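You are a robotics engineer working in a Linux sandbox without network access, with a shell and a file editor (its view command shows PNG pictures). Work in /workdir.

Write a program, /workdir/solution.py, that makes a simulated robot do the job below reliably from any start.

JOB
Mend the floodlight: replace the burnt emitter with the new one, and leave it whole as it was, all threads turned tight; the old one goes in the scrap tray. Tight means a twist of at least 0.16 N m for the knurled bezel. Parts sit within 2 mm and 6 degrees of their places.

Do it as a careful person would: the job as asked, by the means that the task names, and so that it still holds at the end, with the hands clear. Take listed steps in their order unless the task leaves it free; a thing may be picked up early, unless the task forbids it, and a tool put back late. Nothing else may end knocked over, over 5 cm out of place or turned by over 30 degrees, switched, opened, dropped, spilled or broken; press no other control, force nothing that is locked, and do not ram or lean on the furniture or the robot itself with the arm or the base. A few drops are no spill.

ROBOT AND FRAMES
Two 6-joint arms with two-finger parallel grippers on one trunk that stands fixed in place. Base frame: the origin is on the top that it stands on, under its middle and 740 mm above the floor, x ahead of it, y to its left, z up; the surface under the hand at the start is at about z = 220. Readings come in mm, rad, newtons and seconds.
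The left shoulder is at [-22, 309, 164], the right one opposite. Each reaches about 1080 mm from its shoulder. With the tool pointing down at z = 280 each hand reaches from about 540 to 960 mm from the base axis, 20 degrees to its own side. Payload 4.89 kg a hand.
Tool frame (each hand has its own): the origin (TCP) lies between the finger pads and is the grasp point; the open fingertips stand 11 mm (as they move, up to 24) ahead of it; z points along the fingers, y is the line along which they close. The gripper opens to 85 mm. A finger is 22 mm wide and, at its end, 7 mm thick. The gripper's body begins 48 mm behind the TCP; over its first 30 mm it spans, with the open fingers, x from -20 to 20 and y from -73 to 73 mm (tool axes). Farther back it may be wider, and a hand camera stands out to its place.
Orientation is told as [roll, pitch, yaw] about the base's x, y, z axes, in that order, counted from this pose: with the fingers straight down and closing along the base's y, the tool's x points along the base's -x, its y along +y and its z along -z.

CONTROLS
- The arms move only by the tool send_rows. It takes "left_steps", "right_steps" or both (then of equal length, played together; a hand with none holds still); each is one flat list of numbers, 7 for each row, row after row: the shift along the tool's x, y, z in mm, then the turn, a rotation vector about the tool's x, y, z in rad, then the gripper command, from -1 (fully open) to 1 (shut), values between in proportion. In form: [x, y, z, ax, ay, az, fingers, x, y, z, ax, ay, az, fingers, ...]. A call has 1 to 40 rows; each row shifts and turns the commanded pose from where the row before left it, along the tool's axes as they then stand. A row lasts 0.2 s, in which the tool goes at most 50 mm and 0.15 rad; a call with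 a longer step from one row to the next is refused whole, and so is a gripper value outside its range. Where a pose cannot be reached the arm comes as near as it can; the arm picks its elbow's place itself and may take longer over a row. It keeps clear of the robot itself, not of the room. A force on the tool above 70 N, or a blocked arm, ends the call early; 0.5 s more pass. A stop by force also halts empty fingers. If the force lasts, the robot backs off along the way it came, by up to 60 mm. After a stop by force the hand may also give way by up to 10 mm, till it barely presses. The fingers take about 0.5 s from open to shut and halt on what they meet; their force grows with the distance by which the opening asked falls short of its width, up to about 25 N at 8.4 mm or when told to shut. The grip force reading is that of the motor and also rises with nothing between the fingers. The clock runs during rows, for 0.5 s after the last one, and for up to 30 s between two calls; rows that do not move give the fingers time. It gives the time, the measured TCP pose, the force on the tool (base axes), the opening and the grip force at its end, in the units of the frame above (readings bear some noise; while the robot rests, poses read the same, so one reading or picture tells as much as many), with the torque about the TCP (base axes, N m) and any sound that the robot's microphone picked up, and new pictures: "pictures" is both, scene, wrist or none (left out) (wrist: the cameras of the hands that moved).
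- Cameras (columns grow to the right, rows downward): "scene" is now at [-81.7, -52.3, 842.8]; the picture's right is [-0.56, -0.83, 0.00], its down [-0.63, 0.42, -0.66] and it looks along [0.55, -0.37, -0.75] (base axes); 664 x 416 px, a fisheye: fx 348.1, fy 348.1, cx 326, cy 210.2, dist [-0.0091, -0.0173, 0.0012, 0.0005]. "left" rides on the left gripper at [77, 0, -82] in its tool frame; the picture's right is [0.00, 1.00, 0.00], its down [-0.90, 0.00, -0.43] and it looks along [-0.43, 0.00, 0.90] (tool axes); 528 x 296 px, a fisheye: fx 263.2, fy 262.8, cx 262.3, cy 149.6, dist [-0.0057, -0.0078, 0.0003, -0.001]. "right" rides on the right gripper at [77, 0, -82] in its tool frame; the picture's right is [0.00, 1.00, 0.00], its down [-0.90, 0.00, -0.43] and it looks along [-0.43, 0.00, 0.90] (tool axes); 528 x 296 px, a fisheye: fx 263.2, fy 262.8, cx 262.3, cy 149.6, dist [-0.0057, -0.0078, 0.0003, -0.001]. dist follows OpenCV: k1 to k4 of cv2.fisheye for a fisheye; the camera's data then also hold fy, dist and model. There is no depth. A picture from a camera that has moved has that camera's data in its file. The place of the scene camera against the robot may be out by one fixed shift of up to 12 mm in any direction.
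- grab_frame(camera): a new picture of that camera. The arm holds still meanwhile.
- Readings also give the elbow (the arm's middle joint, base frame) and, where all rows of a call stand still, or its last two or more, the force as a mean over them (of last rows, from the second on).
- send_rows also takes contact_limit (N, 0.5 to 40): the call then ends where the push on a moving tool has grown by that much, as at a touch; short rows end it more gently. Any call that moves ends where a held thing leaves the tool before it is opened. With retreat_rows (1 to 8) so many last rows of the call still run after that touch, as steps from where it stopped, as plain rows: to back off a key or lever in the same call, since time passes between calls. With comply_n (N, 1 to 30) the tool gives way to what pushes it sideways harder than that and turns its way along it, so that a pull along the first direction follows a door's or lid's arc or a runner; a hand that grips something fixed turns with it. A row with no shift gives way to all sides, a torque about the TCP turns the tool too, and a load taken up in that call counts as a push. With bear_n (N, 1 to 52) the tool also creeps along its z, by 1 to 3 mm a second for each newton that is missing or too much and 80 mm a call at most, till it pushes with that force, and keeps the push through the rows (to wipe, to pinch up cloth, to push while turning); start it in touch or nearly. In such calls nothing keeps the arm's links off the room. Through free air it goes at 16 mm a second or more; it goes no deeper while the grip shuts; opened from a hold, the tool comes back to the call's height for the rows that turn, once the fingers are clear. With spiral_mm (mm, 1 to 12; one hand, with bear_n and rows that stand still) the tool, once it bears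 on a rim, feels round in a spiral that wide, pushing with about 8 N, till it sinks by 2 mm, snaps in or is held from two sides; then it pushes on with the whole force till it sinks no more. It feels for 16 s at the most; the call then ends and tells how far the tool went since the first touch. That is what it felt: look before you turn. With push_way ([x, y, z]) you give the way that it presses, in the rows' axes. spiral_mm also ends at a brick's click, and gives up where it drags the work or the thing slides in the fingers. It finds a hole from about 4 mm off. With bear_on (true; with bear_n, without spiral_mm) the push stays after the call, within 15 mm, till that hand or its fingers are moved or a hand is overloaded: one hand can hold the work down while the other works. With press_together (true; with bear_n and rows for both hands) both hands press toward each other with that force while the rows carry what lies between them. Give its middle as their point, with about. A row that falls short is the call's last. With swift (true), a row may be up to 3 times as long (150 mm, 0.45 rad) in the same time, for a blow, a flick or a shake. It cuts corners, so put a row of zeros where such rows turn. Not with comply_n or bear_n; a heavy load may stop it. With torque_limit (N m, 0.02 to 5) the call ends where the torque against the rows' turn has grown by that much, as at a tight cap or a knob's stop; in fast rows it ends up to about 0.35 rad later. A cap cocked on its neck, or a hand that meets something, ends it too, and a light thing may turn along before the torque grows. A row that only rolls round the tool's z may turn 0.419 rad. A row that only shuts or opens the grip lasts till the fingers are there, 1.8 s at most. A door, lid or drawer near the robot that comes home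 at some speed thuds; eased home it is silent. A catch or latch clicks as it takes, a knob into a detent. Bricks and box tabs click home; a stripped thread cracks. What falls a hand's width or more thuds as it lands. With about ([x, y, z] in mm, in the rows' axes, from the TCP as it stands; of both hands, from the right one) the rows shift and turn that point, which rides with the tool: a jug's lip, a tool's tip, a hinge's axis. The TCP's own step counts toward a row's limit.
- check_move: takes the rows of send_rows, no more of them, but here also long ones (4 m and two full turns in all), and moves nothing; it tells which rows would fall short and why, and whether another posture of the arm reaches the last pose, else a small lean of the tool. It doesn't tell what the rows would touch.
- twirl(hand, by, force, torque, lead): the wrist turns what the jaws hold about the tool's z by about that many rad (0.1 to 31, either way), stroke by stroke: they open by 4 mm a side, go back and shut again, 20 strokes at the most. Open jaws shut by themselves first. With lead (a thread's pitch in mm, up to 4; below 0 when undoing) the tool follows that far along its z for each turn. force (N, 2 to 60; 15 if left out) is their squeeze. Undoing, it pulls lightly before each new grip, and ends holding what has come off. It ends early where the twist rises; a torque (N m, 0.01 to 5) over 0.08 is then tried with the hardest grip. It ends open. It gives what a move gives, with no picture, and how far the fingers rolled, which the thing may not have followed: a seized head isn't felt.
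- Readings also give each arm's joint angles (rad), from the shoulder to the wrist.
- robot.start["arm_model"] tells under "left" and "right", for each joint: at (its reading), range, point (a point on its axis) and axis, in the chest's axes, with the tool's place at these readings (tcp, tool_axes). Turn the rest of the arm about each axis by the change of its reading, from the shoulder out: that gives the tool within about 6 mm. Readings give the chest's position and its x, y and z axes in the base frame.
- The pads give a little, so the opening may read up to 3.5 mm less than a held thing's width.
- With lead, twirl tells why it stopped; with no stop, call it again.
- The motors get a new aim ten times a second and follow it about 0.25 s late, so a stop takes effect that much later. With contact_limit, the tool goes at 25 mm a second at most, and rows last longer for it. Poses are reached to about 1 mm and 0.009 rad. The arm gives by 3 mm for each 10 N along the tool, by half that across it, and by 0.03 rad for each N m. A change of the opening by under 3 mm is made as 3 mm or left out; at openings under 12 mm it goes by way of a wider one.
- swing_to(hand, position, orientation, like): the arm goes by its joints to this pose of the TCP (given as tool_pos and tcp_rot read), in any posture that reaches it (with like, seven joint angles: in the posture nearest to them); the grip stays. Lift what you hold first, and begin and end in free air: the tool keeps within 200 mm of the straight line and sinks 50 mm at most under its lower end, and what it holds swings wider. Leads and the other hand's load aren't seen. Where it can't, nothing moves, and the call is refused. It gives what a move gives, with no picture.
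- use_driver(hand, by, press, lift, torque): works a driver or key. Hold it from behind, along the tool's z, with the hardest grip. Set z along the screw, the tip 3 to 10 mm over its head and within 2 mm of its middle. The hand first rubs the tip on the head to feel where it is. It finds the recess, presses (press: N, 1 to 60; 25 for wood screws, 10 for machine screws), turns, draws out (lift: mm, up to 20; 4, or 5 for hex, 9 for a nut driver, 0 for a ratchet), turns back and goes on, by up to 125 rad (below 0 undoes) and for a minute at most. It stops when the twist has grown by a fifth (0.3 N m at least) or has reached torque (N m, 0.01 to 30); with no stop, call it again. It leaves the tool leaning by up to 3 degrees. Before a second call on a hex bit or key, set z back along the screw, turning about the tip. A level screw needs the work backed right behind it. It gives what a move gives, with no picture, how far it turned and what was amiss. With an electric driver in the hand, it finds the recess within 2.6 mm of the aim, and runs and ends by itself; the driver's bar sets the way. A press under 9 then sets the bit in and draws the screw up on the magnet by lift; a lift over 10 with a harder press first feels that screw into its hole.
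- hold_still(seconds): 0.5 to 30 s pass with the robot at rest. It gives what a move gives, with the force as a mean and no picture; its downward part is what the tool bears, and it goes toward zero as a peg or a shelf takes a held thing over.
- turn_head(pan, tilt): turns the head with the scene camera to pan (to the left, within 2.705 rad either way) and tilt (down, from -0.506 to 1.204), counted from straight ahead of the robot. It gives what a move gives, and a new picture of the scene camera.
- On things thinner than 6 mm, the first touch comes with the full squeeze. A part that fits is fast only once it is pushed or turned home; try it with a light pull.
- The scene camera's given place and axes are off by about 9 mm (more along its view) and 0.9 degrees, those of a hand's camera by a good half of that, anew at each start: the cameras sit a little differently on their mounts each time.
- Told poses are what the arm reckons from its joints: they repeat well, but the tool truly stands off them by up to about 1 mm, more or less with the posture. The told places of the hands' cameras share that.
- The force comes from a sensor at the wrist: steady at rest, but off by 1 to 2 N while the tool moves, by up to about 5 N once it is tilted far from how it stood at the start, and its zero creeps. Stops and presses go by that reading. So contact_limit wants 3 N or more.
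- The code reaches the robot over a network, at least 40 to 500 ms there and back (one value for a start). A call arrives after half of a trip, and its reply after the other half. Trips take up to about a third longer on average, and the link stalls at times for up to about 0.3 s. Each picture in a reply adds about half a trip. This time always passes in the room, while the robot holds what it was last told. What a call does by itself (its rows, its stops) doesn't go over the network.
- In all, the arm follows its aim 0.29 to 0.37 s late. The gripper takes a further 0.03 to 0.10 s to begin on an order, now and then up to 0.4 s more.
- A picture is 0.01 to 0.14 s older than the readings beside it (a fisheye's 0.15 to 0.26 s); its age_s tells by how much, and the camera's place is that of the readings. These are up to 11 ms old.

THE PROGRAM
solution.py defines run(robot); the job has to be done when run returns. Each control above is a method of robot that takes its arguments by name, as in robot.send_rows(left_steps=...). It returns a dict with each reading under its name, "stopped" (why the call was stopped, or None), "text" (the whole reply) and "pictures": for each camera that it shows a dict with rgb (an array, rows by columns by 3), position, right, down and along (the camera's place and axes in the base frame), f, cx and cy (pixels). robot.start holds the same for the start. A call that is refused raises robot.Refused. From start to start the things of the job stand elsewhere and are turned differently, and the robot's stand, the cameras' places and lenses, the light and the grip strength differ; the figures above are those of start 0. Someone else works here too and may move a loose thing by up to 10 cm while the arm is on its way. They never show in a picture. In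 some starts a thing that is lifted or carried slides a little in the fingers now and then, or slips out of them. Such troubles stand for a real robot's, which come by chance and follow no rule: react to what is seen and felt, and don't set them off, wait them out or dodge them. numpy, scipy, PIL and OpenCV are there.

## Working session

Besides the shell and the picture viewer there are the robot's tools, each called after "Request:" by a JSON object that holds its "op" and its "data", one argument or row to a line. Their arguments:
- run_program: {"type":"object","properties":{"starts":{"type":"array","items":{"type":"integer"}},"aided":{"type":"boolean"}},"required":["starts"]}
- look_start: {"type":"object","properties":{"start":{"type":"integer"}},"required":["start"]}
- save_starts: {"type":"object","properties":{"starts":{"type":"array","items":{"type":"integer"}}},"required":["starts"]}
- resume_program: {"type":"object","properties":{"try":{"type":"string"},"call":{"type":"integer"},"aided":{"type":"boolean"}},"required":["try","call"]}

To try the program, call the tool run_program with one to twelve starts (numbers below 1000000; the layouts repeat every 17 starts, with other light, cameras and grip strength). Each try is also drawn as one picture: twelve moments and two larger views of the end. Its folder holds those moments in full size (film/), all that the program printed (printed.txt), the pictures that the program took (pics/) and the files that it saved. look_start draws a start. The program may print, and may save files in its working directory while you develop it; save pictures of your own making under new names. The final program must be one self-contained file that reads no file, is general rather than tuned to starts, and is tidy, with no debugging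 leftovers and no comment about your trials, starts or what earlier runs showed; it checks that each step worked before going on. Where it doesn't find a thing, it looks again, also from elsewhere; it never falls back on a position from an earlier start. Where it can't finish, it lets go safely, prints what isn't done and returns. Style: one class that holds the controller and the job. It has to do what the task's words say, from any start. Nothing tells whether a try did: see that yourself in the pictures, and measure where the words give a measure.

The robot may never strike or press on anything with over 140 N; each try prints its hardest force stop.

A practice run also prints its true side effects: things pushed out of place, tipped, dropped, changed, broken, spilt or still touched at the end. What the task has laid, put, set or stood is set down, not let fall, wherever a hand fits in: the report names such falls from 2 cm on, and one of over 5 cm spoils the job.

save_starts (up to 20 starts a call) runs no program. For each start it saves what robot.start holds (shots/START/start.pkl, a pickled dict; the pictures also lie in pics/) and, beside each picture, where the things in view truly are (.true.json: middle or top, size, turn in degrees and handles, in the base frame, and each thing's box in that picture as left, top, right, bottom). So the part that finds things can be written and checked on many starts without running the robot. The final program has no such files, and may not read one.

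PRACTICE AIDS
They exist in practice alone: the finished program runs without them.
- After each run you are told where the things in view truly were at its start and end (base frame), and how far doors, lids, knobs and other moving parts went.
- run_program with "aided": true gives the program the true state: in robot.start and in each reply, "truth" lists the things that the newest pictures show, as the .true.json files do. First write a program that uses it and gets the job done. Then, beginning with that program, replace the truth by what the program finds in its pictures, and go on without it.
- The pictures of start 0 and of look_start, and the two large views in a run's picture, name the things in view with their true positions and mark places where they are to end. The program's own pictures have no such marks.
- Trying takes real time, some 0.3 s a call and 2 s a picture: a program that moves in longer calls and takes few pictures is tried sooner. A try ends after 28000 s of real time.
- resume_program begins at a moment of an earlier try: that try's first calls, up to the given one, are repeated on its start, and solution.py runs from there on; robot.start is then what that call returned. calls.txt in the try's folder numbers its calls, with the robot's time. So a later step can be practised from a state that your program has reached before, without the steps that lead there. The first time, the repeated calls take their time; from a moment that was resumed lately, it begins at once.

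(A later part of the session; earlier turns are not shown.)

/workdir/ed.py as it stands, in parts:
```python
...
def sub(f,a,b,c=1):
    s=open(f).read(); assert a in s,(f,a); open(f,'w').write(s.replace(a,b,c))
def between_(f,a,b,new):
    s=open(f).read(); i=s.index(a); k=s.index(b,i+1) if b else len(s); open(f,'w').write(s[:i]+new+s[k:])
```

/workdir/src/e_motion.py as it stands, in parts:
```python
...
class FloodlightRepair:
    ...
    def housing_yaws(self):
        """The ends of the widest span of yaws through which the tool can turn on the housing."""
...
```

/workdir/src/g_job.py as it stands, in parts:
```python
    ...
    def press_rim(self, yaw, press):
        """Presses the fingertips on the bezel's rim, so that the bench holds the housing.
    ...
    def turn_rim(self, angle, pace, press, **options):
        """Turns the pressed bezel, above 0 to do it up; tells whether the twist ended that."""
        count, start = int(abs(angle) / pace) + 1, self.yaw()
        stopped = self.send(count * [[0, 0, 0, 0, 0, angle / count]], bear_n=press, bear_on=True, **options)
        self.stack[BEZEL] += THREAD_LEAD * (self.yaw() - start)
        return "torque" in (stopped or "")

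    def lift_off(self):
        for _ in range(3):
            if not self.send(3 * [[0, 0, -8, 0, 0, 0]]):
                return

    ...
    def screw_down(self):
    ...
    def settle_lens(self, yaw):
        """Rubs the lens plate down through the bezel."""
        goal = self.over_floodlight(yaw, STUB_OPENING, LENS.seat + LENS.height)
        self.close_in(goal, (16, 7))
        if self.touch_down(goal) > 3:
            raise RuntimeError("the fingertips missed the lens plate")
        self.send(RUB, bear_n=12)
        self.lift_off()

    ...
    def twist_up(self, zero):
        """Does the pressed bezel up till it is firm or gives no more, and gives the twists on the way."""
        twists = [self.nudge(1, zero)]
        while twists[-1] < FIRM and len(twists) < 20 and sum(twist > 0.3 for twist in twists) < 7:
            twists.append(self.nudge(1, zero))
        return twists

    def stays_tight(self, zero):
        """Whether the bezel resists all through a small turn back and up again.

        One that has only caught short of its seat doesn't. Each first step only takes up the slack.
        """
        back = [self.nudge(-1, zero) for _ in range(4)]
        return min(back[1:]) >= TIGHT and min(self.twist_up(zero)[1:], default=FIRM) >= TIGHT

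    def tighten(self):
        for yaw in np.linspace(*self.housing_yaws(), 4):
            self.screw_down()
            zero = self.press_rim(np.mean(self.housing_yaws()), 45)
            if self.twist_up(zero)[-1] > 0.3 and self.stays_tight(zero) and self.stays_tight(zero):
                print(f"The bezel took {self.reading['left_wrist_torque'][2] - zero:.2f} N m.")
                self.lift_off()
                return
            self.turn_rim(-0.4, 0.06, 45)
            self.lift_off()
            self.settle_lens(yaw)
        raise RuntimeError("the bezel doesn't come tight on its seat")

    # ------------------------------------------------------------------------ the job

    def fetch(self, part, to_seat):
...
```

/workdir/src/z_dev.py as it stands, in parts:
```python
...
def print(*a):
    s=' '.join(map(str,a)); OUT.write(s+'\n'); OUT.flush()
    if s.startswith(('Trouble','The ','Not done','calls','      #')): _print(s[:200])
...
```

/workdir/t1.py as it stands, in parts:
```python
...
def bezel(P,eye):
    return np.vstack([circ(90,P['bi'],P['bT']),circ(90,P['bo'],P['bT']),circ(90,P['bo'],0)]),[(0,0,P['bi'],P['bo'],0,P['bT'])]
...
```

```bash
cd /workdir; cat > /tmp/e.py <<'E'
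from ed import *
sub(G,'''        """Rubs the lens plate down through the bezel."""
''','''        """Eases the bezel back and rubs the lens plate down through it, so that the bezel bears on it well."""
        self.press_rim(np.mean(self.housing_yaws()), 45)
        self.turn_rim(-0.4, 0.06, 45)
        self.lift_off()
''')
between_(G,"    def tighten(self):","    # ------------------------------------------------------------------------ the job",'''    def tighten(self):
        self.screw_down()
        for yaw in np.linspace(*self.housing_yaws(), 3):
            self.settle_lens(yaw)
            self.screw_down()
            zero = self.press_rim(np.mean(self.housing_yaws()), 45)
            tight = self.twist_up(zero)[-1] > 0.3 and self.stays_tight(zero) and self.stays_tight(zero)
            twist = self.reading["left_wrist_torque"][2] - zero
            self.lift_off()
            if tight:
                print(f"The bezel took {twist:.2f} N m.")
                return
        raise RuntimeError("the bezel doesn't come tight on its seat")

''')
E
PYTHONPATH=. python3 /tmp/e.py; ./build.sh dev; cat src/f_looking.py src/d_bench.py
```

```text
1487 solution.py
    # ------------------------------------------------------------------------ looking

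    def look(self):
        picture = self.robot.grab_frame(camera="left")["pictures"]["left"]
        fingers = [apply(self.tool(), points) for points in finger_boxes(self.opening())]
        return covered(make_view(picture, self.mount), fingers)

    def look_past_load(self):
        """Measures how an upright part sits across the fingers, and gives the view of what lies beyond it."""
        view, shape = self.look(), SHAPES[self.held]
        if self.holds_upright():
            hold = DOWN @ self.hold
            pose = match_held(view, shape, self.tool() @ DOWN @ standing(*hold[:3, 3], yaw_of(hold)))
            if support([view], shape, pose) > 0.25:
                self.hold = inverse(self.tool()) @ pose
        return covered(view, [apply(self.tool() @ self.hold, body_points(self.held))])

    def views_of(self, place, count, height=125.0):
        """Views of a place from above, each from another side."""
        self.rise()
        self.set_opening(85)
        views, obstacles = [], self.obstacles(None)
        for _ in range(count):
            options = []
            for yaw, shift in product(YAWS, [(0, 0), (-35, 0), (-20, 55), (-20, -55), (35, 0)]):
                pose = hand_at(*place[:2], height, yaw) @ rigid((*shift, 0))
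                eye = apply(pose, (77, 0, -82))
                base = min([np.linalg.norm(eye - view.camera[:3, 3]) for view in views] + [110])
                options.append((5 * abs(yaw - self.yaw()) + 0.3 * np.hypot(*shift) - base
                                - 3 * self.room(pose, 85, obstacles), [pose]))
            self.go_to_best(options)
            views.append(self.look())
        return views

    def survey(self, elsewhere=False):
        """Views of the whole bench from high up; they renew its clutter's map and the tray's pose."""
        self.rise()
        self.set_opening(85)
        stops = [(235, y, 290, -np.pi) for y in (90, -110, -310)]
        if elsewhere:
            stops = [(x, y, 260, -1.57) for y in (-300, -130, 40, 200) for x in (150, 260)]
        views = []
        for stop in sorted(stops, key=lambda stop: abs(stop[1] - np.sign(self.tool()[1, 3] + 110) * 500)):
            way = self.route([hand_at(*stop)])
            if way:
                self.follow(way)
                views.append(self.look())
        if not views:
            raise RuntimeError("the hand can't get over the bench")
        self.chart(views)
        return views

    def chart(self, views):
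        self.clutter, self.tray = clutter_map(views), find_tray(views)

    def housing_shape(self):
        return stacked((HOUSING_SHAPE, 0), *[(SHAPES[part], z) for part, z in self.stack.items()])

    def find_floodlight(self):
        """Finds the whole floodlight, and calibrates the hand camera's mount on it."""
        shape = self.housing_shape()
        for elsewhere in (False, True):
            overview = self.survey(elsewhere)
            for place in ring_places(overview, (22, 29.7), 87.5, 3):
                views = self.views_of(place, 1, 220)
                guess = match_standing(views, shape, standing(*place, 0), 27)
                if support(views, shape, guess) < 0.4:
                    continue
                self.poses[HOUSING] = guess
                views += self.views_of(guess[:2, 3], 5, 135)
                correction = calibrate(views, shape, guess)
                views = remounted(views, correction)
                pose = match_standing(views, shape, guess, 15)
                if min(support([view], shape, pose) for view in views) > 0.45:
                    self.mount = self.mount @ correction
                    self.poses[HOUSING] = pose
                    self.chart(remounted(overview, correction))
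                    return
        raise RuntimeError("the floodlight isn't to be seen")

    def housing_in(self, views, span):
        """Fits the housing near its last place; tells whether the views bear that out."""
        shape, earlier = self.housing_shape(), self.poses[HOUSING]
        pose = fit(views, shape, earlier, STANDING)[0]
        if span:
            pose = best_fit(views, shape, [pose, match_standing(views, shape, earlier, span)], STANDING)
        if min(support([view], shape, pose) for view in views) < (0.23 if self.held else 0.33):
            return False
        self.poses[HOUSING] = nearest_half_turn(standing(*pose[:2, 3], 0, yaw_of(pose)), earlier)
        return True

    def locate_housing(self):
        """Looks at the housing, wherever it stands now, and gives the views of it."""
        for place in self.places_for(HOUSING):
            views = self.views_of(place, 2, 135)
            earlier = self.poses[HOUSING]
            self.poses[HOUSING] = standing(*place[:2], 0, yaw_of(earlier))
            if self.housing_in(views, 18):
                return views
            self.poses[HOUSING] = earlier
        raise RuntimeError("the housing isn't to be seen")

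    def without_others(self, views, part, on_housing=False):
        """The views with the other known things blanked out, since they look much like the part."""
        clouds = [apply(pose, body_points(other)) for other, pose in self.poses.items()
                  if other not in (part, HOUSING) and other not in self.stack]
        if not on_housing:
            clouds.append(apply(self.poses[HOUSING], self.housing_shape().edges[::2, :3]))
        return [covered(view, clouds) for view in views]

    def match_loose(self, views, part, place):
        """(likeness, pose) of a loose part near the place, on the bench or dropped on the housing."""
        choices = []
        for floor in (0, part.seat):
            if not floor or np.linalg.norm(place[:2] - self.poses[HOUSING][:2, 3]) < 40:
                shown = self.without_others(views, part, on_housing=floor > 0)
                pose = match_lying(shown, part, (*place[:2], floor))
                sunk = apply(pose, body_points(part))[:, 2].min() < floor - 4
                choices.append((0 if sunk else likeness(shown, SHAPES[part], pose), pose))
        return max(choices, key=lambda choice: choice[0])

    def places_for(self, part):
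        """Yields where a part may be: where it was last, then what surveys of the bench suggest."""
        if part in self.poses:
            yield middle_of(part, self.poses[part])
        for elsewhere in (False, True):
            views = self.survey(elsewhere)
            if part is HOUSING:
                shape = self.housing_shape()
                poses = [match_standing(views, shape, standing(*place, 0), 15)
                         for place in ring_places(views, (25, 29), 75 if BEZEL in self.stack else 62, 8)]
                choices = [(support(views, shape, pose), pose) for pose in poses]
            else:
                shown = self.without_others(views, part)
                places = ring_places(shown, (part.radius,), part.height / 2, 5)
                if part in self.poses:
                    last = self.poses[part][:2, 3]
                    places += sorted(blob_places(shown, 20, 14), key=lambda place: np.linalg.norm(place - last))[:4]
                    places.append(self.poses[HOUSING][:2, 3])
                choices = [self.match_loose(views, part, place) for place in places]
            for _, pose in sorted(choices, key=lambda choice: -choice[0])[:3]:
                yield middle_of(part, pose)

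    def locate(self, part):
        """Looks at a part, wherever it is now, and gives its pose."""
        if part in self.stack:
            views = self.locate_housing()
            pose = fit(views, SHAPES[part], raised(self.poses[HOUSING], self.stack[part]), SEATED)[0]
            if support(views, SHAPES[part], pose) > 0.3:
                if part is BURNT:
                    pose = by_its_mark(views, pose)
                    self.emitter_turn = np.pi * (pose[:3, 0] @ self.poses[HOUSING][:3, 0] < 0)
                self.poses[part] = pose
                return pose
            del self.stack[part]
        for place in self.places_for(part):
            views = self.views_of(place, 2, 125 + 25 * (place[2] > 50))
            mark, pose = self.match_loose(views, part, place)
            if mark > 0.42:
                if part is NEW:
                    pose = by_its_mark(views, pose)
                elif part in self.poses:
                    pose = nearest_half_turn(pose, self.poses[part])
                self.poses[part] = pose
                return pose
        raise RuntimeError(f"the {part.name} isn't to be seen")

    def locate_tray(self):
        for elsewhere in (False, True):
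            self.survey(elsewhere)
            if self.tray is not None:
                return
        raise RuntimeError("the scrap tray isn't to be seen")

# ---------------------------------------------------------------------------- the bench

CELL = 1.5
BENCH = np.stack(np.meshgrid(np.arange(-30, 375, CELL), np.arange(-570, 400, CELL), indexing="ij"), -1)
TRAY_SIZE = np.array([130.0, 100.0])
TRAY_FLOOR, TRAY_RIM = 4.0, 28.0
TRAY_SHAPE = Shape(rectangle(-65, 65, -50, 50, TRAY_RIM), np.zeros((0, 6)))


def around(place, radius):
    return np.linalg.norm(BENCH - place[:2], axis=2) < radius


def over_tray(tray, places, margin):
    """Which of these level places lie within the tray's rim, widened by the margin."""
    return (np.abs((places - tray[:2, 3]) @ tray[:2, :2]) < TRAY_SIZE / 2 + margin).all(-1)


def from_above(view, z):
    """The picture laid on the level plane at that height, and the cells that it shows well."""
    points = np.dstack([BENCH, np.full(BENCH.shape[:2], z)])
    pixels = project(view, points)
    rays = view.camera[:3, 3] - points
    steep = rays[..., 2] > 0.6 * np.linalg.norm(rays, axis=2)
    return sample(view.image, pixels), steep & (sample(view.clear, pixels) > 0.99)


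def tints(colours, bench):
    """Brightness, redness and blueness against the bench's colour, on a log scale."""
    red, green, blue = np.moveaxis(np.log((colours + 6) / (bench + 6)), -1, 0)
    return np.stack([green, red - green, blue - green], -1)


def tint_map(view, z):
    colours, shown = from_above(view, z)
    return tints(colours, np.median(colours[shown], axis=0)), shown


def peaks_of(marks, count):
    """The places where a map of the bench is highest within 15 mm, the highest first."""
    peaks = np.argwhere(marks == ndimage.maximum_filter(marks, 21))
    return [BENCH[tuple(cell)] for cell in peaks[np.argsort(-marks[tuple(peaks.T)])[:count]]]


def ring_places(views, radii, z, count):
    """The places where circles of these radii at that height show best."""
    ticks = np.arange(-24, 25) * CELL
    x, y = np.meshgrid(ticks, ticks, indexing="ij")
    ring = sum(np.exp(-(np.hypot(x, y) - radius) ** 2 / 4) for radius in radii)
    angle = 2 * np.arctan2(x, y)
    total, seen = 0, 0
    for view in views:
        colours, shown = from_above(view, z)
        lines = edge_directions(colours) * shown[..., None]
        match = sum(cv2.filter2D(lines[..., i], -1, ring * wave(angle) / ring.sum())
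                    for i, wave in enumerate((np.cos, np.sin)))
        total, seen = total + shown * ndimage.maximum_filter(match, 5), seen + shown
    return peaks_of(ndimage.gaussian_filter(total / (seen + 0.3), 1.5), count)


def blob_places(views, z, count):
    """The places where something of a part's size is darker or greyer than what lies around it."""
    total, seen = 0, 0
    for view in views:
        tint, shown = tint_map(view, z)
        total, seen = total + shown * np.maximum(tint @ (-0.2, -1, 1), 0), seen + shown
    odd = total / (seen + 0.3)
    return peaks_of(ndimage.gaussian_filter(odd, 9) - ndimage.gaussian_filter(odd, 20), count)


def clutter_map(views):
    """The cells that no view shows as bare bench."""
    bare = np.zeros(BENCH.shape[:2], bool)
    for view in views:
        colours, shown = from_above(view, 0)
        tint = ndimage.gaussian_filter(tint_map(view, 0)[0], (1, 1, 0))
        edges = np.linalg.norm(edge_directions(cv2.GaussianBlur(colours, (0, 0), 0.8)), axis=2) > 0.6
        odd = edges | (np.linalg.norm(tint[..., 1:], axis=2) > 0.13) | (tint[..., 0] < -0.8)
        bare |= ndimage.binary_opening(shown & ~odd, np.ones((7, 7)))
    return ~ndimage.binary_opening(bare, np.ones((11, 11)))


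def find_tray(views):
    """The pose of the red tray, with x along its length, or None."""
    votes, seen = 0, 0
    for view in views:
        tint, shown = tint_map(view, TRAY_RIM)
        votes, seen = votes + (shown & (tint[..., 1] > 0.45)), seen + shown
    red = ndimage.binary_opening(votes > 0.6 * seen, np.ones((3, 3)))
    labels, count = ndimage.label(red)
    if count:
        cells = BENCH[labels == 1 + np.bincount(labels[red] - 1).argmax()]
        middle, size, degrees = cv2.minAreaRect(cells.astype(np.float32))
        if np.abs(np.sort(size)[::-1] - TRAY_SIZE).max() < 18:
            guess = standing(*middle, 0, np.radians(degrees + 90 * (size[0] < size[1])))
            return fit(views, TRAY_SHAPE, best_poses(views, TRAY_SHAPE, [guess], 9, 1.5)[0], STANDING)[0]
    return None


def is_bare(view, place):
    """Whether the view shows no edge on the bench around the place."""
    colours, shown = from_above(view, 0)
    edges = np.linalg.norm(edge_directions(colours), axis=2) > 0.75
    return (edges & ndimage.binary_erosion(shown, iterations=3) & around(place, 42)).sum() < 15
```

Request:
{"op": "run_program", "data": {
  "starts": [36,37,38,39,40,41],
  "aided": true
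}}

```text
start 36: the program ran to its end; ended at 896 s after 528 calls; force stops 0; side effects: none; picture: runs/087_start36/film.png
truly, at the start (base frame, mm): floodlight housing middle [158.0, -124.0, 39.0], turned -47.0 degrees; emitter middle [141.0, -277.0, 8.0], turned -3.0 degrees; lens plate middle [158.0, -124.0, 78.0], turned -47.0 degrees; knurled bezel middle [158.0, -124.0, 72.0], turned -47.0 degrees; burnt emitter middle [158.0, -124.0, 77.0], turned -47.0 degrees; flood scrap top [257.0, -415.0, 4.0], turned -99.0 degrees; leaflet middle [476.0, -194.0, 133.0], turned -90.0 degrees; ribbed block middle [248.0, -30.0, 8.0], turned -90.0 degrees; scrap tray middle [257.0, -415.0, 14.0], turned -99.0 degrees; ribbed block middle [138.0, -30.0, 8.0], turned -90.0 degrees; leaflet middle [487.0, 290.0, 133.0], turned -90.0 degrees
truly, at the end (base frame, mm): floodlight housing middle [165.0, -127.0, 39.0], turned -48.0 degrees; emitter middle [165.0, -127.0, 76.0], turned -49.0 degrees; lens plate middle [165.0, -127.0, 77.0], turned -49.0 degrees; knurled bezel middle [165.0, -127.0, 71.0], turned -146.0 degrees; burnt emitter middle [260.0, -413.0, 12.0], turned -44.0 degrees; flood scrap top [257.0, -415.0, 4.0], turned -99.0 degrees; ribbed block middle [138.0, -30.0, 8.0], turned -90.0 degrees; ribbed block middle [248.0, -30.0, 8.0], turned -90.0 degrees; white keypad middle [28.0, -105.0, 8.0], turned -89.0 degrees; leaflet middle [476.0, -194.0, 133.0], turned -90.0 degrees; scrap tray middle [257.0, -415.0, 14.0], turned -99.0 degrees
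The twists 47 b35 b10 b6 b6 rise 0.12
The twists 23 28 37 43 49 b26 b50 b44 b35 22 36 45 47 b25 b51 b43 b34 24 35 40 48 rise -0.23
The bezel took 0.48 N m.
The floodlight is mended.
calls 528 checks 90 pics 90 flo[164,-125,39]-47/0 knu[164,-125,71]-141/0 len[164,-126,77]-48/0 bur[260,-413,12]-44/0 emi[164,-126,76]-48/0

start 37: the program ran to its end; ended at 905 s after 510 calls; force stops 0; side effects: none; picture: runs/087_start37/film.png
truly, at the start (base frame, mm): floodlight housing middle [177.0, -162.0, 39.0], turned -89.0 degrees; emitter middle [185.0, -282.0, 8.0], turned -73.0 degrees; lens plate middle [177.0, -162.0, 78.0], turned -89.0 degrees; knurled bezel middle [177.0, -162.0, 72.0], turned -89.0 degrees; burnt emitter middle [177.0, -162.0, 77.0], turned -89.0 degrees; flood scrap top [246.0, -416.0, 4.0], turned -87.0 degrees; leaflet middle [461.0, -281.0, 133.0], turned -91.0 degrees; leaflet middle [487.0, 290.0, 133.0], turned -90.0 degrees; ribbed block middle [248.0, -30.0, 8.0], turned -90.0 degrees; scrap tray middle [246.0, -416.0, 14.0], turned -87.0 degrees; ribbed block middle [138.0, -30.0, 8.0], turned -90.0 degrees
truly, at the end (base frame, mm): floodlight housing middle [179.0, -171.0, 39.0], turned -95.0 degrees; emitter middle [179.0, -172.0, 76.0], turned -95.0 degrees; lens plate middle [179.0, -172.0, 77.0], turned -95.0 degrees; knurled bezel middle [179.0, -171.0, 71.0], turned 174.0 degrees; burnt emitter middle [250.0, -415.0, 12.0], turned -89.0 degrees; flood scrap top [246.0, -416.0, 4.0], turned -87.0 degrees; ribbed block middle [138.0, -30.0, 8.0], turned -90.0 degrees; ribbed block middle [248.0, -30.0, 8.0], turned -90.0 degrees; white keypad middle [28.0, -105.0, 8.0], turned -89.0 degrees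; leaflet middle [461.0, -281.0, 133.0], turned -91.0 degrees; scrap tray middle [246.0, -416.0, 14.0], turned -87.0 degrees
The twists 30 60 b7 b4 b3 b1 rise 0.21
The twists 37 45 b28 b31 b26 b19 19 24 35 42 45 b22 b42 b34 b29 15 34 40 44 61 rise 0.08
The bezel took 0.61 N m.
The floodlight is mended.
calls 510 checks 90 pics 85 flo[178,-169,39]-93/0 knu[178,-169,71]179/0 len[179,-170,77]-93/0 bur[250,-415,12]-89/0 emi[178,-170,76]-93/0

start 38: the program ran to its end; ended at 785 s after 467 calls; force stops 0; side effects: none; picture: runs/087_start38/film.png
truly, at the start (base frame, mm): floodlight housing middle [147.0, -195.0, 39.0], turned -135.0 degrees; emitter middle [202.0, -16.0, 12.0], turned 119.0 degrees; lens plate middle [147.0, -195.0, 78.0], turned -135.0 degrees; knurled bezel middle [147.0, -195.0, 72.0], turned -135.0 degrees; flood scrap top [284.0, -414.0, 4.0], turned -90.0 degrees; leaflet middle [469.0, -186.0, 133.0], turned -89.0 degrees; leaflet middle [487.0, 290.0, 133.0], turned -90.0 degrees; ribbed block middle [245.0, 25.0, 8.0], turned -75.0 degrees; scrap tray middle [284.0, -414.0, 14.0], turned -90.0 degrees; ribbed block middle [138.0, -30.0, 8.0], turned -90.0 degrees
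truly, at the end (base frame, mm): floodlight housing middle [150.0, -196.0, 39.0], turned -140.0 degrees; emitter middle [150.0, -197.0, 76.0], turned -141.0 degrees; lens plate middle [150.0, -197.0, 77.0], turned -141.0 degrees; knurled bezel middle [150.0, -196.0, 71.0], turned 108.0 degrees; burnt emitter middle [285.0, -412.0, 12.0], turned -131.0 degrees; flood scrap top [284.0, -414.0, 4.0], turned -90.0 degrees; white keypad middle [28.0, -105.0, 8.0], turned -89.0 degrees; ribbed block middle [138.0, -30.0, 8.0], turned -90.0 degrees; ribbed block middle [245.0, 25.0, 8.0], turned -74.0 degrees; scrap tray middle [284.0, -414.0, 14.0], turned -90.0 degrees; leaflet middle [469.0, -186.0, 133.0], turned -89.0 degrees
truly, parts that move: brown mailer right inner wall turns from 90 (shut) to 0 (open) degrees: 0 at the start, 0 to 0 on the way, 0 at the end
Trouble: the fingers met something on their way to the lens plate.
The twists 28 29 37 45 52 b2 b54 b18 b39 23 41 47 b27 b45 b38 b29 22 25 40 46 rise -0.42
The bezel took 0.46 N m.
The floodlight is mended.
calls 467 checks 92 pics 82 flo[149,-195,39]-139/0 knu[149,-195,71]113/0 len[149,-195,77]-139/0 bur[285,-412,12]-131/0 emi[149,-195,76]-139/0

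start 39: the program ran to its end; ended at 1059 s after 584 calls; force stops 0; side effects: none; picture: runs/087_start39/film.png
truly, at the start (base frame, mm): floodlight housing middle [129.0, -122.0, 39.0], turned -77.0 degrees; emitter middle [221.0, -53.0, 16.0], turned 27.0 degrees; lens plate middle [129.0, -122.0, 78.0], turned -77.0 degrees; knurled bezel middle [129.0, -122.0, 72.0], turned -77.0 degrees; burnt emitter middle [129.0, -122.0, 77.0], turned -77.0 degrees; flood scrap top [283.0, -250.0, 4.0], turned -86.0 degrees; leaflet middle [473.0, -241.0, 133.0], turned -90.0 degrees; ribbed block middle [234.0, -17.0, 8.0], turned -76.0 degrees; scrap tray middle [283.0, -250.0, 14.0], turned -86.0 degrees; leaflet middle [487.0, 290.0, 133.0], turned -90.0 degrees
truly, at the end (base frame, mm): floodlight housing middle [128.0, -126.0, 39.0], turned -79.0 degrees; emitter middle [128.0, -126.0, 76.0], turned -79.0 degrees; lens plate middle [128.0, -126.0, 77.0], turned -79.0 degrees; knurled bezel middle [128.0, -126.0, 71.0], turned 157.0 degrees; burnt emitter middle [284.0, -249.0, 12.0], turned -78.0 degrees; white keypad middle [28.0, -105.0, 8.0], turned -89.0 degrees; ribbed block middle [138.0, -30.0, 8.0], turned -90.0 degrees; ribbed block middle [233.0, -17.0, 8.0], turned -76.0 degrees; scrap tray middle [283.0, -250.0, 14.0], turned -86.0 degrees; leaflet middle [473.0, -241.0, 133.0], turned -90.0 degrees
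truly, parts that move: brown mailer right inner wall turns from 90 (shut) to 0 (open) degrees: 0 at the start, 0 to 0 on the way, 0 at the end; brown mailer right lid wing turns from 90 (shut) to 0 (open) degrees: 0 at the start, 0 to 0 on the way, 0 at the end; brown mailer right wall top turns from 90 (shut) to 0 (open) degrees: 0 at the start, 0 to 0 on the way, 0 at the end; brown mailer right outer wall turns from 90 (shut) to 0 (open) degrees: -0 at the start, -0 to -0 on the way, -0 at the end; brown mailer right back ear turns from 90 (shut) to 0 (open) degrees: 0 at the start, 0 to 0 on the way, 0 at the end
      #238 393s stopped in row 5 (left hand): the held thing left the tool; the commanded pose is now the measured one None [] [180. -94. 140.]
Trouble: the new emitter slipped out of the fingers.
Trouble: the new emitter isn't to be seen.
The twists 41 43 48 b20 b48 b40 b29 30 39 44 55 b22 b45 b38 b28 31 36 41 52 rise -0.41
The bezel took 0.52 N m.
The floodlight is mended.
calls 584 checks 122 pics 114 flo[127,-124,39]-77/0 knu[127,-124,71]161/0 len[127,-124,77]-77/0 bur[284,-249,12]-78/0 emi[127,-124,76]-77/0

start 40: the program ran to its end; ended at 907 s after 621 calls; force stops 0; side effects: none; picture: runs/087_start40/film.png
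truly, at the start (base frame, mm): floodlight housing middle [168.0, -324.0, 39.0], turned -80.0 degrees; emitter middle [115.0, -169.0, 8.0], turned -126.0 degrees; lens plate middle [168.0, -324.0, 78.0], turned -80.0 degrees; knurled bezel middle [168.0, -324.0, 72.0], turned -80.0 degrees; burnt emitter middle [168.0, -324.0, 77.0], turned -80.0 degrees; flood scrap top [286.0, -308.0, 4.0], turned -89.0 degrees; leaflet middle [477.0, -180.0, 133.0], turned -88.0 degrees; scrap tray middle [286.0, -308.0, 14.0], turned -89.0 degrees; ribbed block middle [248.0, -30.0, 8.0], turned -90.0 degrees; leaflet middle [487.0, 290.0, 133.0], turned -90.0 degrees; white keypad middle [28.0, -105.0, 8.0], turned -89.0 degrees; ribbed block middle [138.0, -30.0, 8.0], turned -90.0 degrees
truly, at the end (base frame, mm): floodlight housing middle [166.0, -328.0, 39.0], turned -84.0 degrees; emitter middle [166.0, -328.0, 76.0], turned -84.0 degrees; lens plate middle [166.0, -328.0, 77.0], turned -84.0 degrees; knurled bezel middle [166.0, -328.0, 71.0], turned 143.0 degrees; burnt emitter middle [288.0, -307.0, 12.0], turned -81.0 degrees; flood scrap top [286.0, -308.0, 4.0], turned -89.0 degrees; scrap tray middle [286.0, -308.0, 14.0], turned -89.0 degrees; white keypad middle [28.0, -105.0, 8.0], turned -89.0 degrees; leaflet middle [477.0, -180.0, 133.0], turned -88.0 degrees; ribbed block middle [138.0, -30.0, 8.0], turned -90.0 degrees; ribbed block middle [248.0, -30.0, 8.0], turned -90.0 degrees
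The twists 44 53 b24 b45 b37 b30 18 37 44 49 b26 b47 b34 b29 29 37 43 44 58 rise -0.51
The bezel took 0.58 N m.
The floodlight is mended.
calls 621 checks 110 pics 98 flo[166,-327,39]-83/0 knu[166,-327,71]146/0 len[166,-328,77]-83/0 bur[288,-307,12]-81/0 emi[166,-327,76]-83/0

start 41: the program ran to its end; ended at 851 s after 510 calls; force stops 0; side effects: none; picture: runs/087_start41/film.png
truly, at the start (base frame, mm): floodlight housing middle [67.0, 105.0, 39.0], turned -113.0 degrees; emitter middle [144.0, -114.0, 12.0], turned -169.0 degrees; lens plate middle [67.0, 105.0, 78.0], turned -113.0 degrees; knurled bezel middle [67.0, 105.0, 72.0], turned -113.0 degrees; flood scrap top [172.0, -241.0, 4.0], turned 157.0 degrees; leaflet middle [487.0, 290.0, 133.0], turned -90.0 degrees; leaflet middle [451.0, -149.0, 133.0], turned -92.0 degrees; blue balun carton middle [208.0, 290.0, 8.0], turned -86.0 degrees; brown mailer right lid wing middle [281.0, 508.0, 2.0], turned to 0.0 degrees (shut 90.0, open 0.0)
truly, at the end (base frame, mm): floodlight housing middle [70.0, 104.0, 39.0], turned -115.0 degrees; emitter middle [71.0, 104.0, 76.0], turned -116.0 degrees; lens plate middle [71.0, 104.0, 77.0], turned -116.0 degrees; knurled bezel middle [70.0, 104.0, 71.0], turned 157.0 degrees; burnt emitter middle [174.0, -241.0, 12.0], turned -113.0 degrees; flood scrap top [172.0, -241.0, 4.0], turned 157.0 degrees; ribbed block middle [138.0, -30.0, 8.0], turned -90.0 degrees; white keypad middle [28.0, -105.0, 8.0], turned -89.0 degrees; blue balun carton middle [208.0, 290.0, 8.0], turned -86.0 degrees; ribbed block middle [192.0, -105.0, 8.0], turned -100.0 degrees; brown mailer right inner wall middle [102.0, 415.0, 2.0], turned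 to 0.0 degrees (shut 90.0, open 0.0); scrap tray middle [172.0, -241.0, 14.0], turned 157.0 degrees; brown mailer right outer wall middle [102.0, 488.0, 2.0], turned to -0.0 degrees (shut 90.0, open 0.0)
truly, parts that move: brown mailer right lid wing turns from 90 (shut) to 0 (open) degrees: 0 at the start, 0 to 0 on the way, 0 at the end; brown mailer right inner wall turns from 90 (shut) to 0 (open) degrees: 0 at the start, 0 to 0 on the way, 0 at the end; brown mailer right wall top turns from 90 (shut) to 0 (open) degrees: 0 at the start, 0 to 0 on the way, 0 at the end; brown mailer right outer wall turns from 90 (shut) to 0 (open) degrees: -0 at the start, -0 to -0 on the way, -0 at the end; brown mailer right front ear turns from 90 (shut) to 0 (open) degrees: -0 at the start, -0 to -0 on the way, -0 at the end; brown mailer right back ear turns from 90 (shut) to 0 (open) degrees: 0 at the start, 0 to 0 on the way, 0 at the end
The twists 34 40 48 b25 b46 b39 b31 29 32 45 50 b19 b46 b40 b31 22 32 40 56 rise -0.32
The bezel took 0.56 N m.
The floodlight is mended.
calls 510 checks 84 pics 89 flo[70,105,39]-113/0 knu[70,105,71]161/0 len[70,105,77]-114/0 bur[174,-241,12]-113/0 emi[70,105,76]-113/0
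```

```bash
cd /workdir; grep -n -B6 -A14 "slipped out" runs/087_start39/full.txt | cut -c1-260 | head -50; grep -n -B8 -A6 "Trouble" runs/087_start38/full.txt | cut -c1-260
```

```text
57-#220 p43 364s scrap() -> None 
58-#226 p45 373s locate(new emitter) -> <[219.1 -48.8   9.7] y28.4 t24.0> flo[127,-122,39]-76/0 knu[279,-120,16]-81/0 len[79,131,6]23/0 bur[284,-249,12]-78/0 emi[221,-53,16]27/24
59-#234 p46 386s close_on(new emitter, <[219.1 -48.8   9.7] y28.4 t24.0>, 8) -> None [219.6 -62.6  41. ] F[0.8, 0.1, 1.3] T0.05 w8.0
60-#235 p46 388s ease_up() -> None [219.8 -62.4  46.7] F[0.3, 0.2, 0.1] T0.02 w8.0
61-#235 p46 388s take(new emitter, <[219.1 -48.8   9.7] y28.4 t24.0>, True) -> None 
62-      #238 393s stopped in row 5 (left hand): the held thing left the tool; the commanded pose is now the measured one None [] [180. -94. 140.]
63:#238 seat(new emitter) !! the new emitter slipped out of the fingers | 
64:Trouble: the new emitter slipped out of the fingers.
65-#254 p51 410s survey(False) -> [3] 
66-#296 p65 486s survey(True) -> [8] 
67-#314 locate(new emitter) !! the new emitter isn't to be seen | flo[127,-122,39]-76/0 knu[279,-120,16]-81/0 len[79,131,6]23/0 bur[284,-249,12]-78/0 emi[144,-62,15]38/128
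68-Trouble: the new emitter isn't to be seen.
69-#329 p76 575s survey(False) -> [3] 
70-#335 p78 605s locate(new emitter) -> <[141.8 -66.7  20.3] y115.7 t127.8> flo[127,-122,39]-76/0 knu[279,-120,16]-81/0 len[79,131,6]23/0 bur[284,-249,12]-78/0 emi[144,-62,15]38/128
71-#343 p79 623s close_on(new emitter, <[141.8 -66.7  20.3] y115.7 t127.8>, 46) -> None [144.9 -61.2  31.7] F[-0.1, 0.9, -0.3] T0.06 w45.6
72-#344 p79 624s ease_up() -> None [144.9 -61.2  37.4] F[0.2, 0.8, -1.8] T0.02 w45.6
73-#344 p79 624s take(new emitter, <[141.8 -66.7  20.3] y115.7 t127.8>, True) -> None 
74-#348 p80 638s look_past_load() -> view <[  0.6   0.  -13. ] y-160.0 t103.1>
75-#351 p80 650s touch_down(<[160.7  72.2  20.6] y48.7 t115.8>) -> 0.16 [161.3  72.5  20.8] F[-0.2, 0.8, -1.7] T0.1 w45.6
76-#354 p80 656s stand(<[153.1  63.5  14.4] y-111.3 t38.9>, 8) -> True 
77-#354 p80 656s set_aside() -> None 
78-#362 p82 664s locate(new emitter) -> <[152.   65.8   0.2] y73.5 t0.1> flo[127,-122,39]-76/0 knu[279,-120,16]-81/0 len[79,131,6]23/0 bur[284,-249,12]-78/0 emi[154,64,8]74/0
61-#232 p45 373s look_past_load() -> view <[  1.3   1.3 -29.6] y-29.6 t0.2>
62-#232 p45 373s housing_in([2], 0) -> True <[ 150.4 -193.1    0. ] y-132.7 t0.0>
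63-#236 p45 382s touch_down(<[ 149.4 -191.6   99.1] y156.5 t179.8>) -> -0.64 [ 149.2 -191.4   98.5] F[-0.3, -0.5, 0.9] T0.02 w8.0
64-#238 p45 384s seat(new emitter) -> None 
65-#246 p47 393s housing_in([2], 18) -> True <[ 150.5 -192.7    0. ] y-133.0 t0.0>
66-#246 p47 393s locate(new emitter) -> <[ 150.5 -192.6   69.4] y-132.4 t0.3> flo[148,-193,39]-134/0 knu[257,-247,16]-127/0 len[257,-139,6]-134/0 bur[285,-412,12]-131/0 emi[148,-193,77]-133/0
67-#252 p49 400s locate(lens plate) -> <[ 259.4 -138.1    0.6] y-134.2 t1.2> flo[148,-193,39]-134/0 knu[257,-247,16]-127/0 len[257,-139,6]-134/0 bur[285,-412,12]-131/0 emi[148,-193,77]-133/0
68-#259 take(lens plate, <[ 259.4 -138.1    0.6] y-134.2 t1.2>, True) !! the fingers met something on their way to the lens plate | 
69:Trouble: the fingers met something on their way to the lens plate.
70-#276 p55 428s survey(False) -> [3] 
71-#282 p57 460s locate(lens plate) -> <[ 321.  -131.6    0.1] y-132.8 t0.5> flo[148,-193,39]-134/0 knu[257,-247,16]-127/0 len[319,-132,6]-133/0 bur[285,-412,12]-131/0 emi[148,-193,77]-133/0
72-#290 p58 474s close_on(lens plate, <[ 321.  -131.6    0.1] y-132.8 t0.5>, 48) -> None [ 320.9 -132.3   23.2] F[0.1, -0.1, 1.5] T0.01 w47.9
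73-#291 p58 476s ease_up() -> None [ 320.7 -132.1   28.5] F[-1.1, -0.3, -1.2] T0.0 w47.9
74-#291 p58 476s take(lens plate, <[ 321.  -131.6    0.1] y-132.8 t0.5>, True) -> None 
75-#295 p59 481s look_past_load() -> view <[  0.6   0.2 -23.1] y-141.7 t0.7>
```

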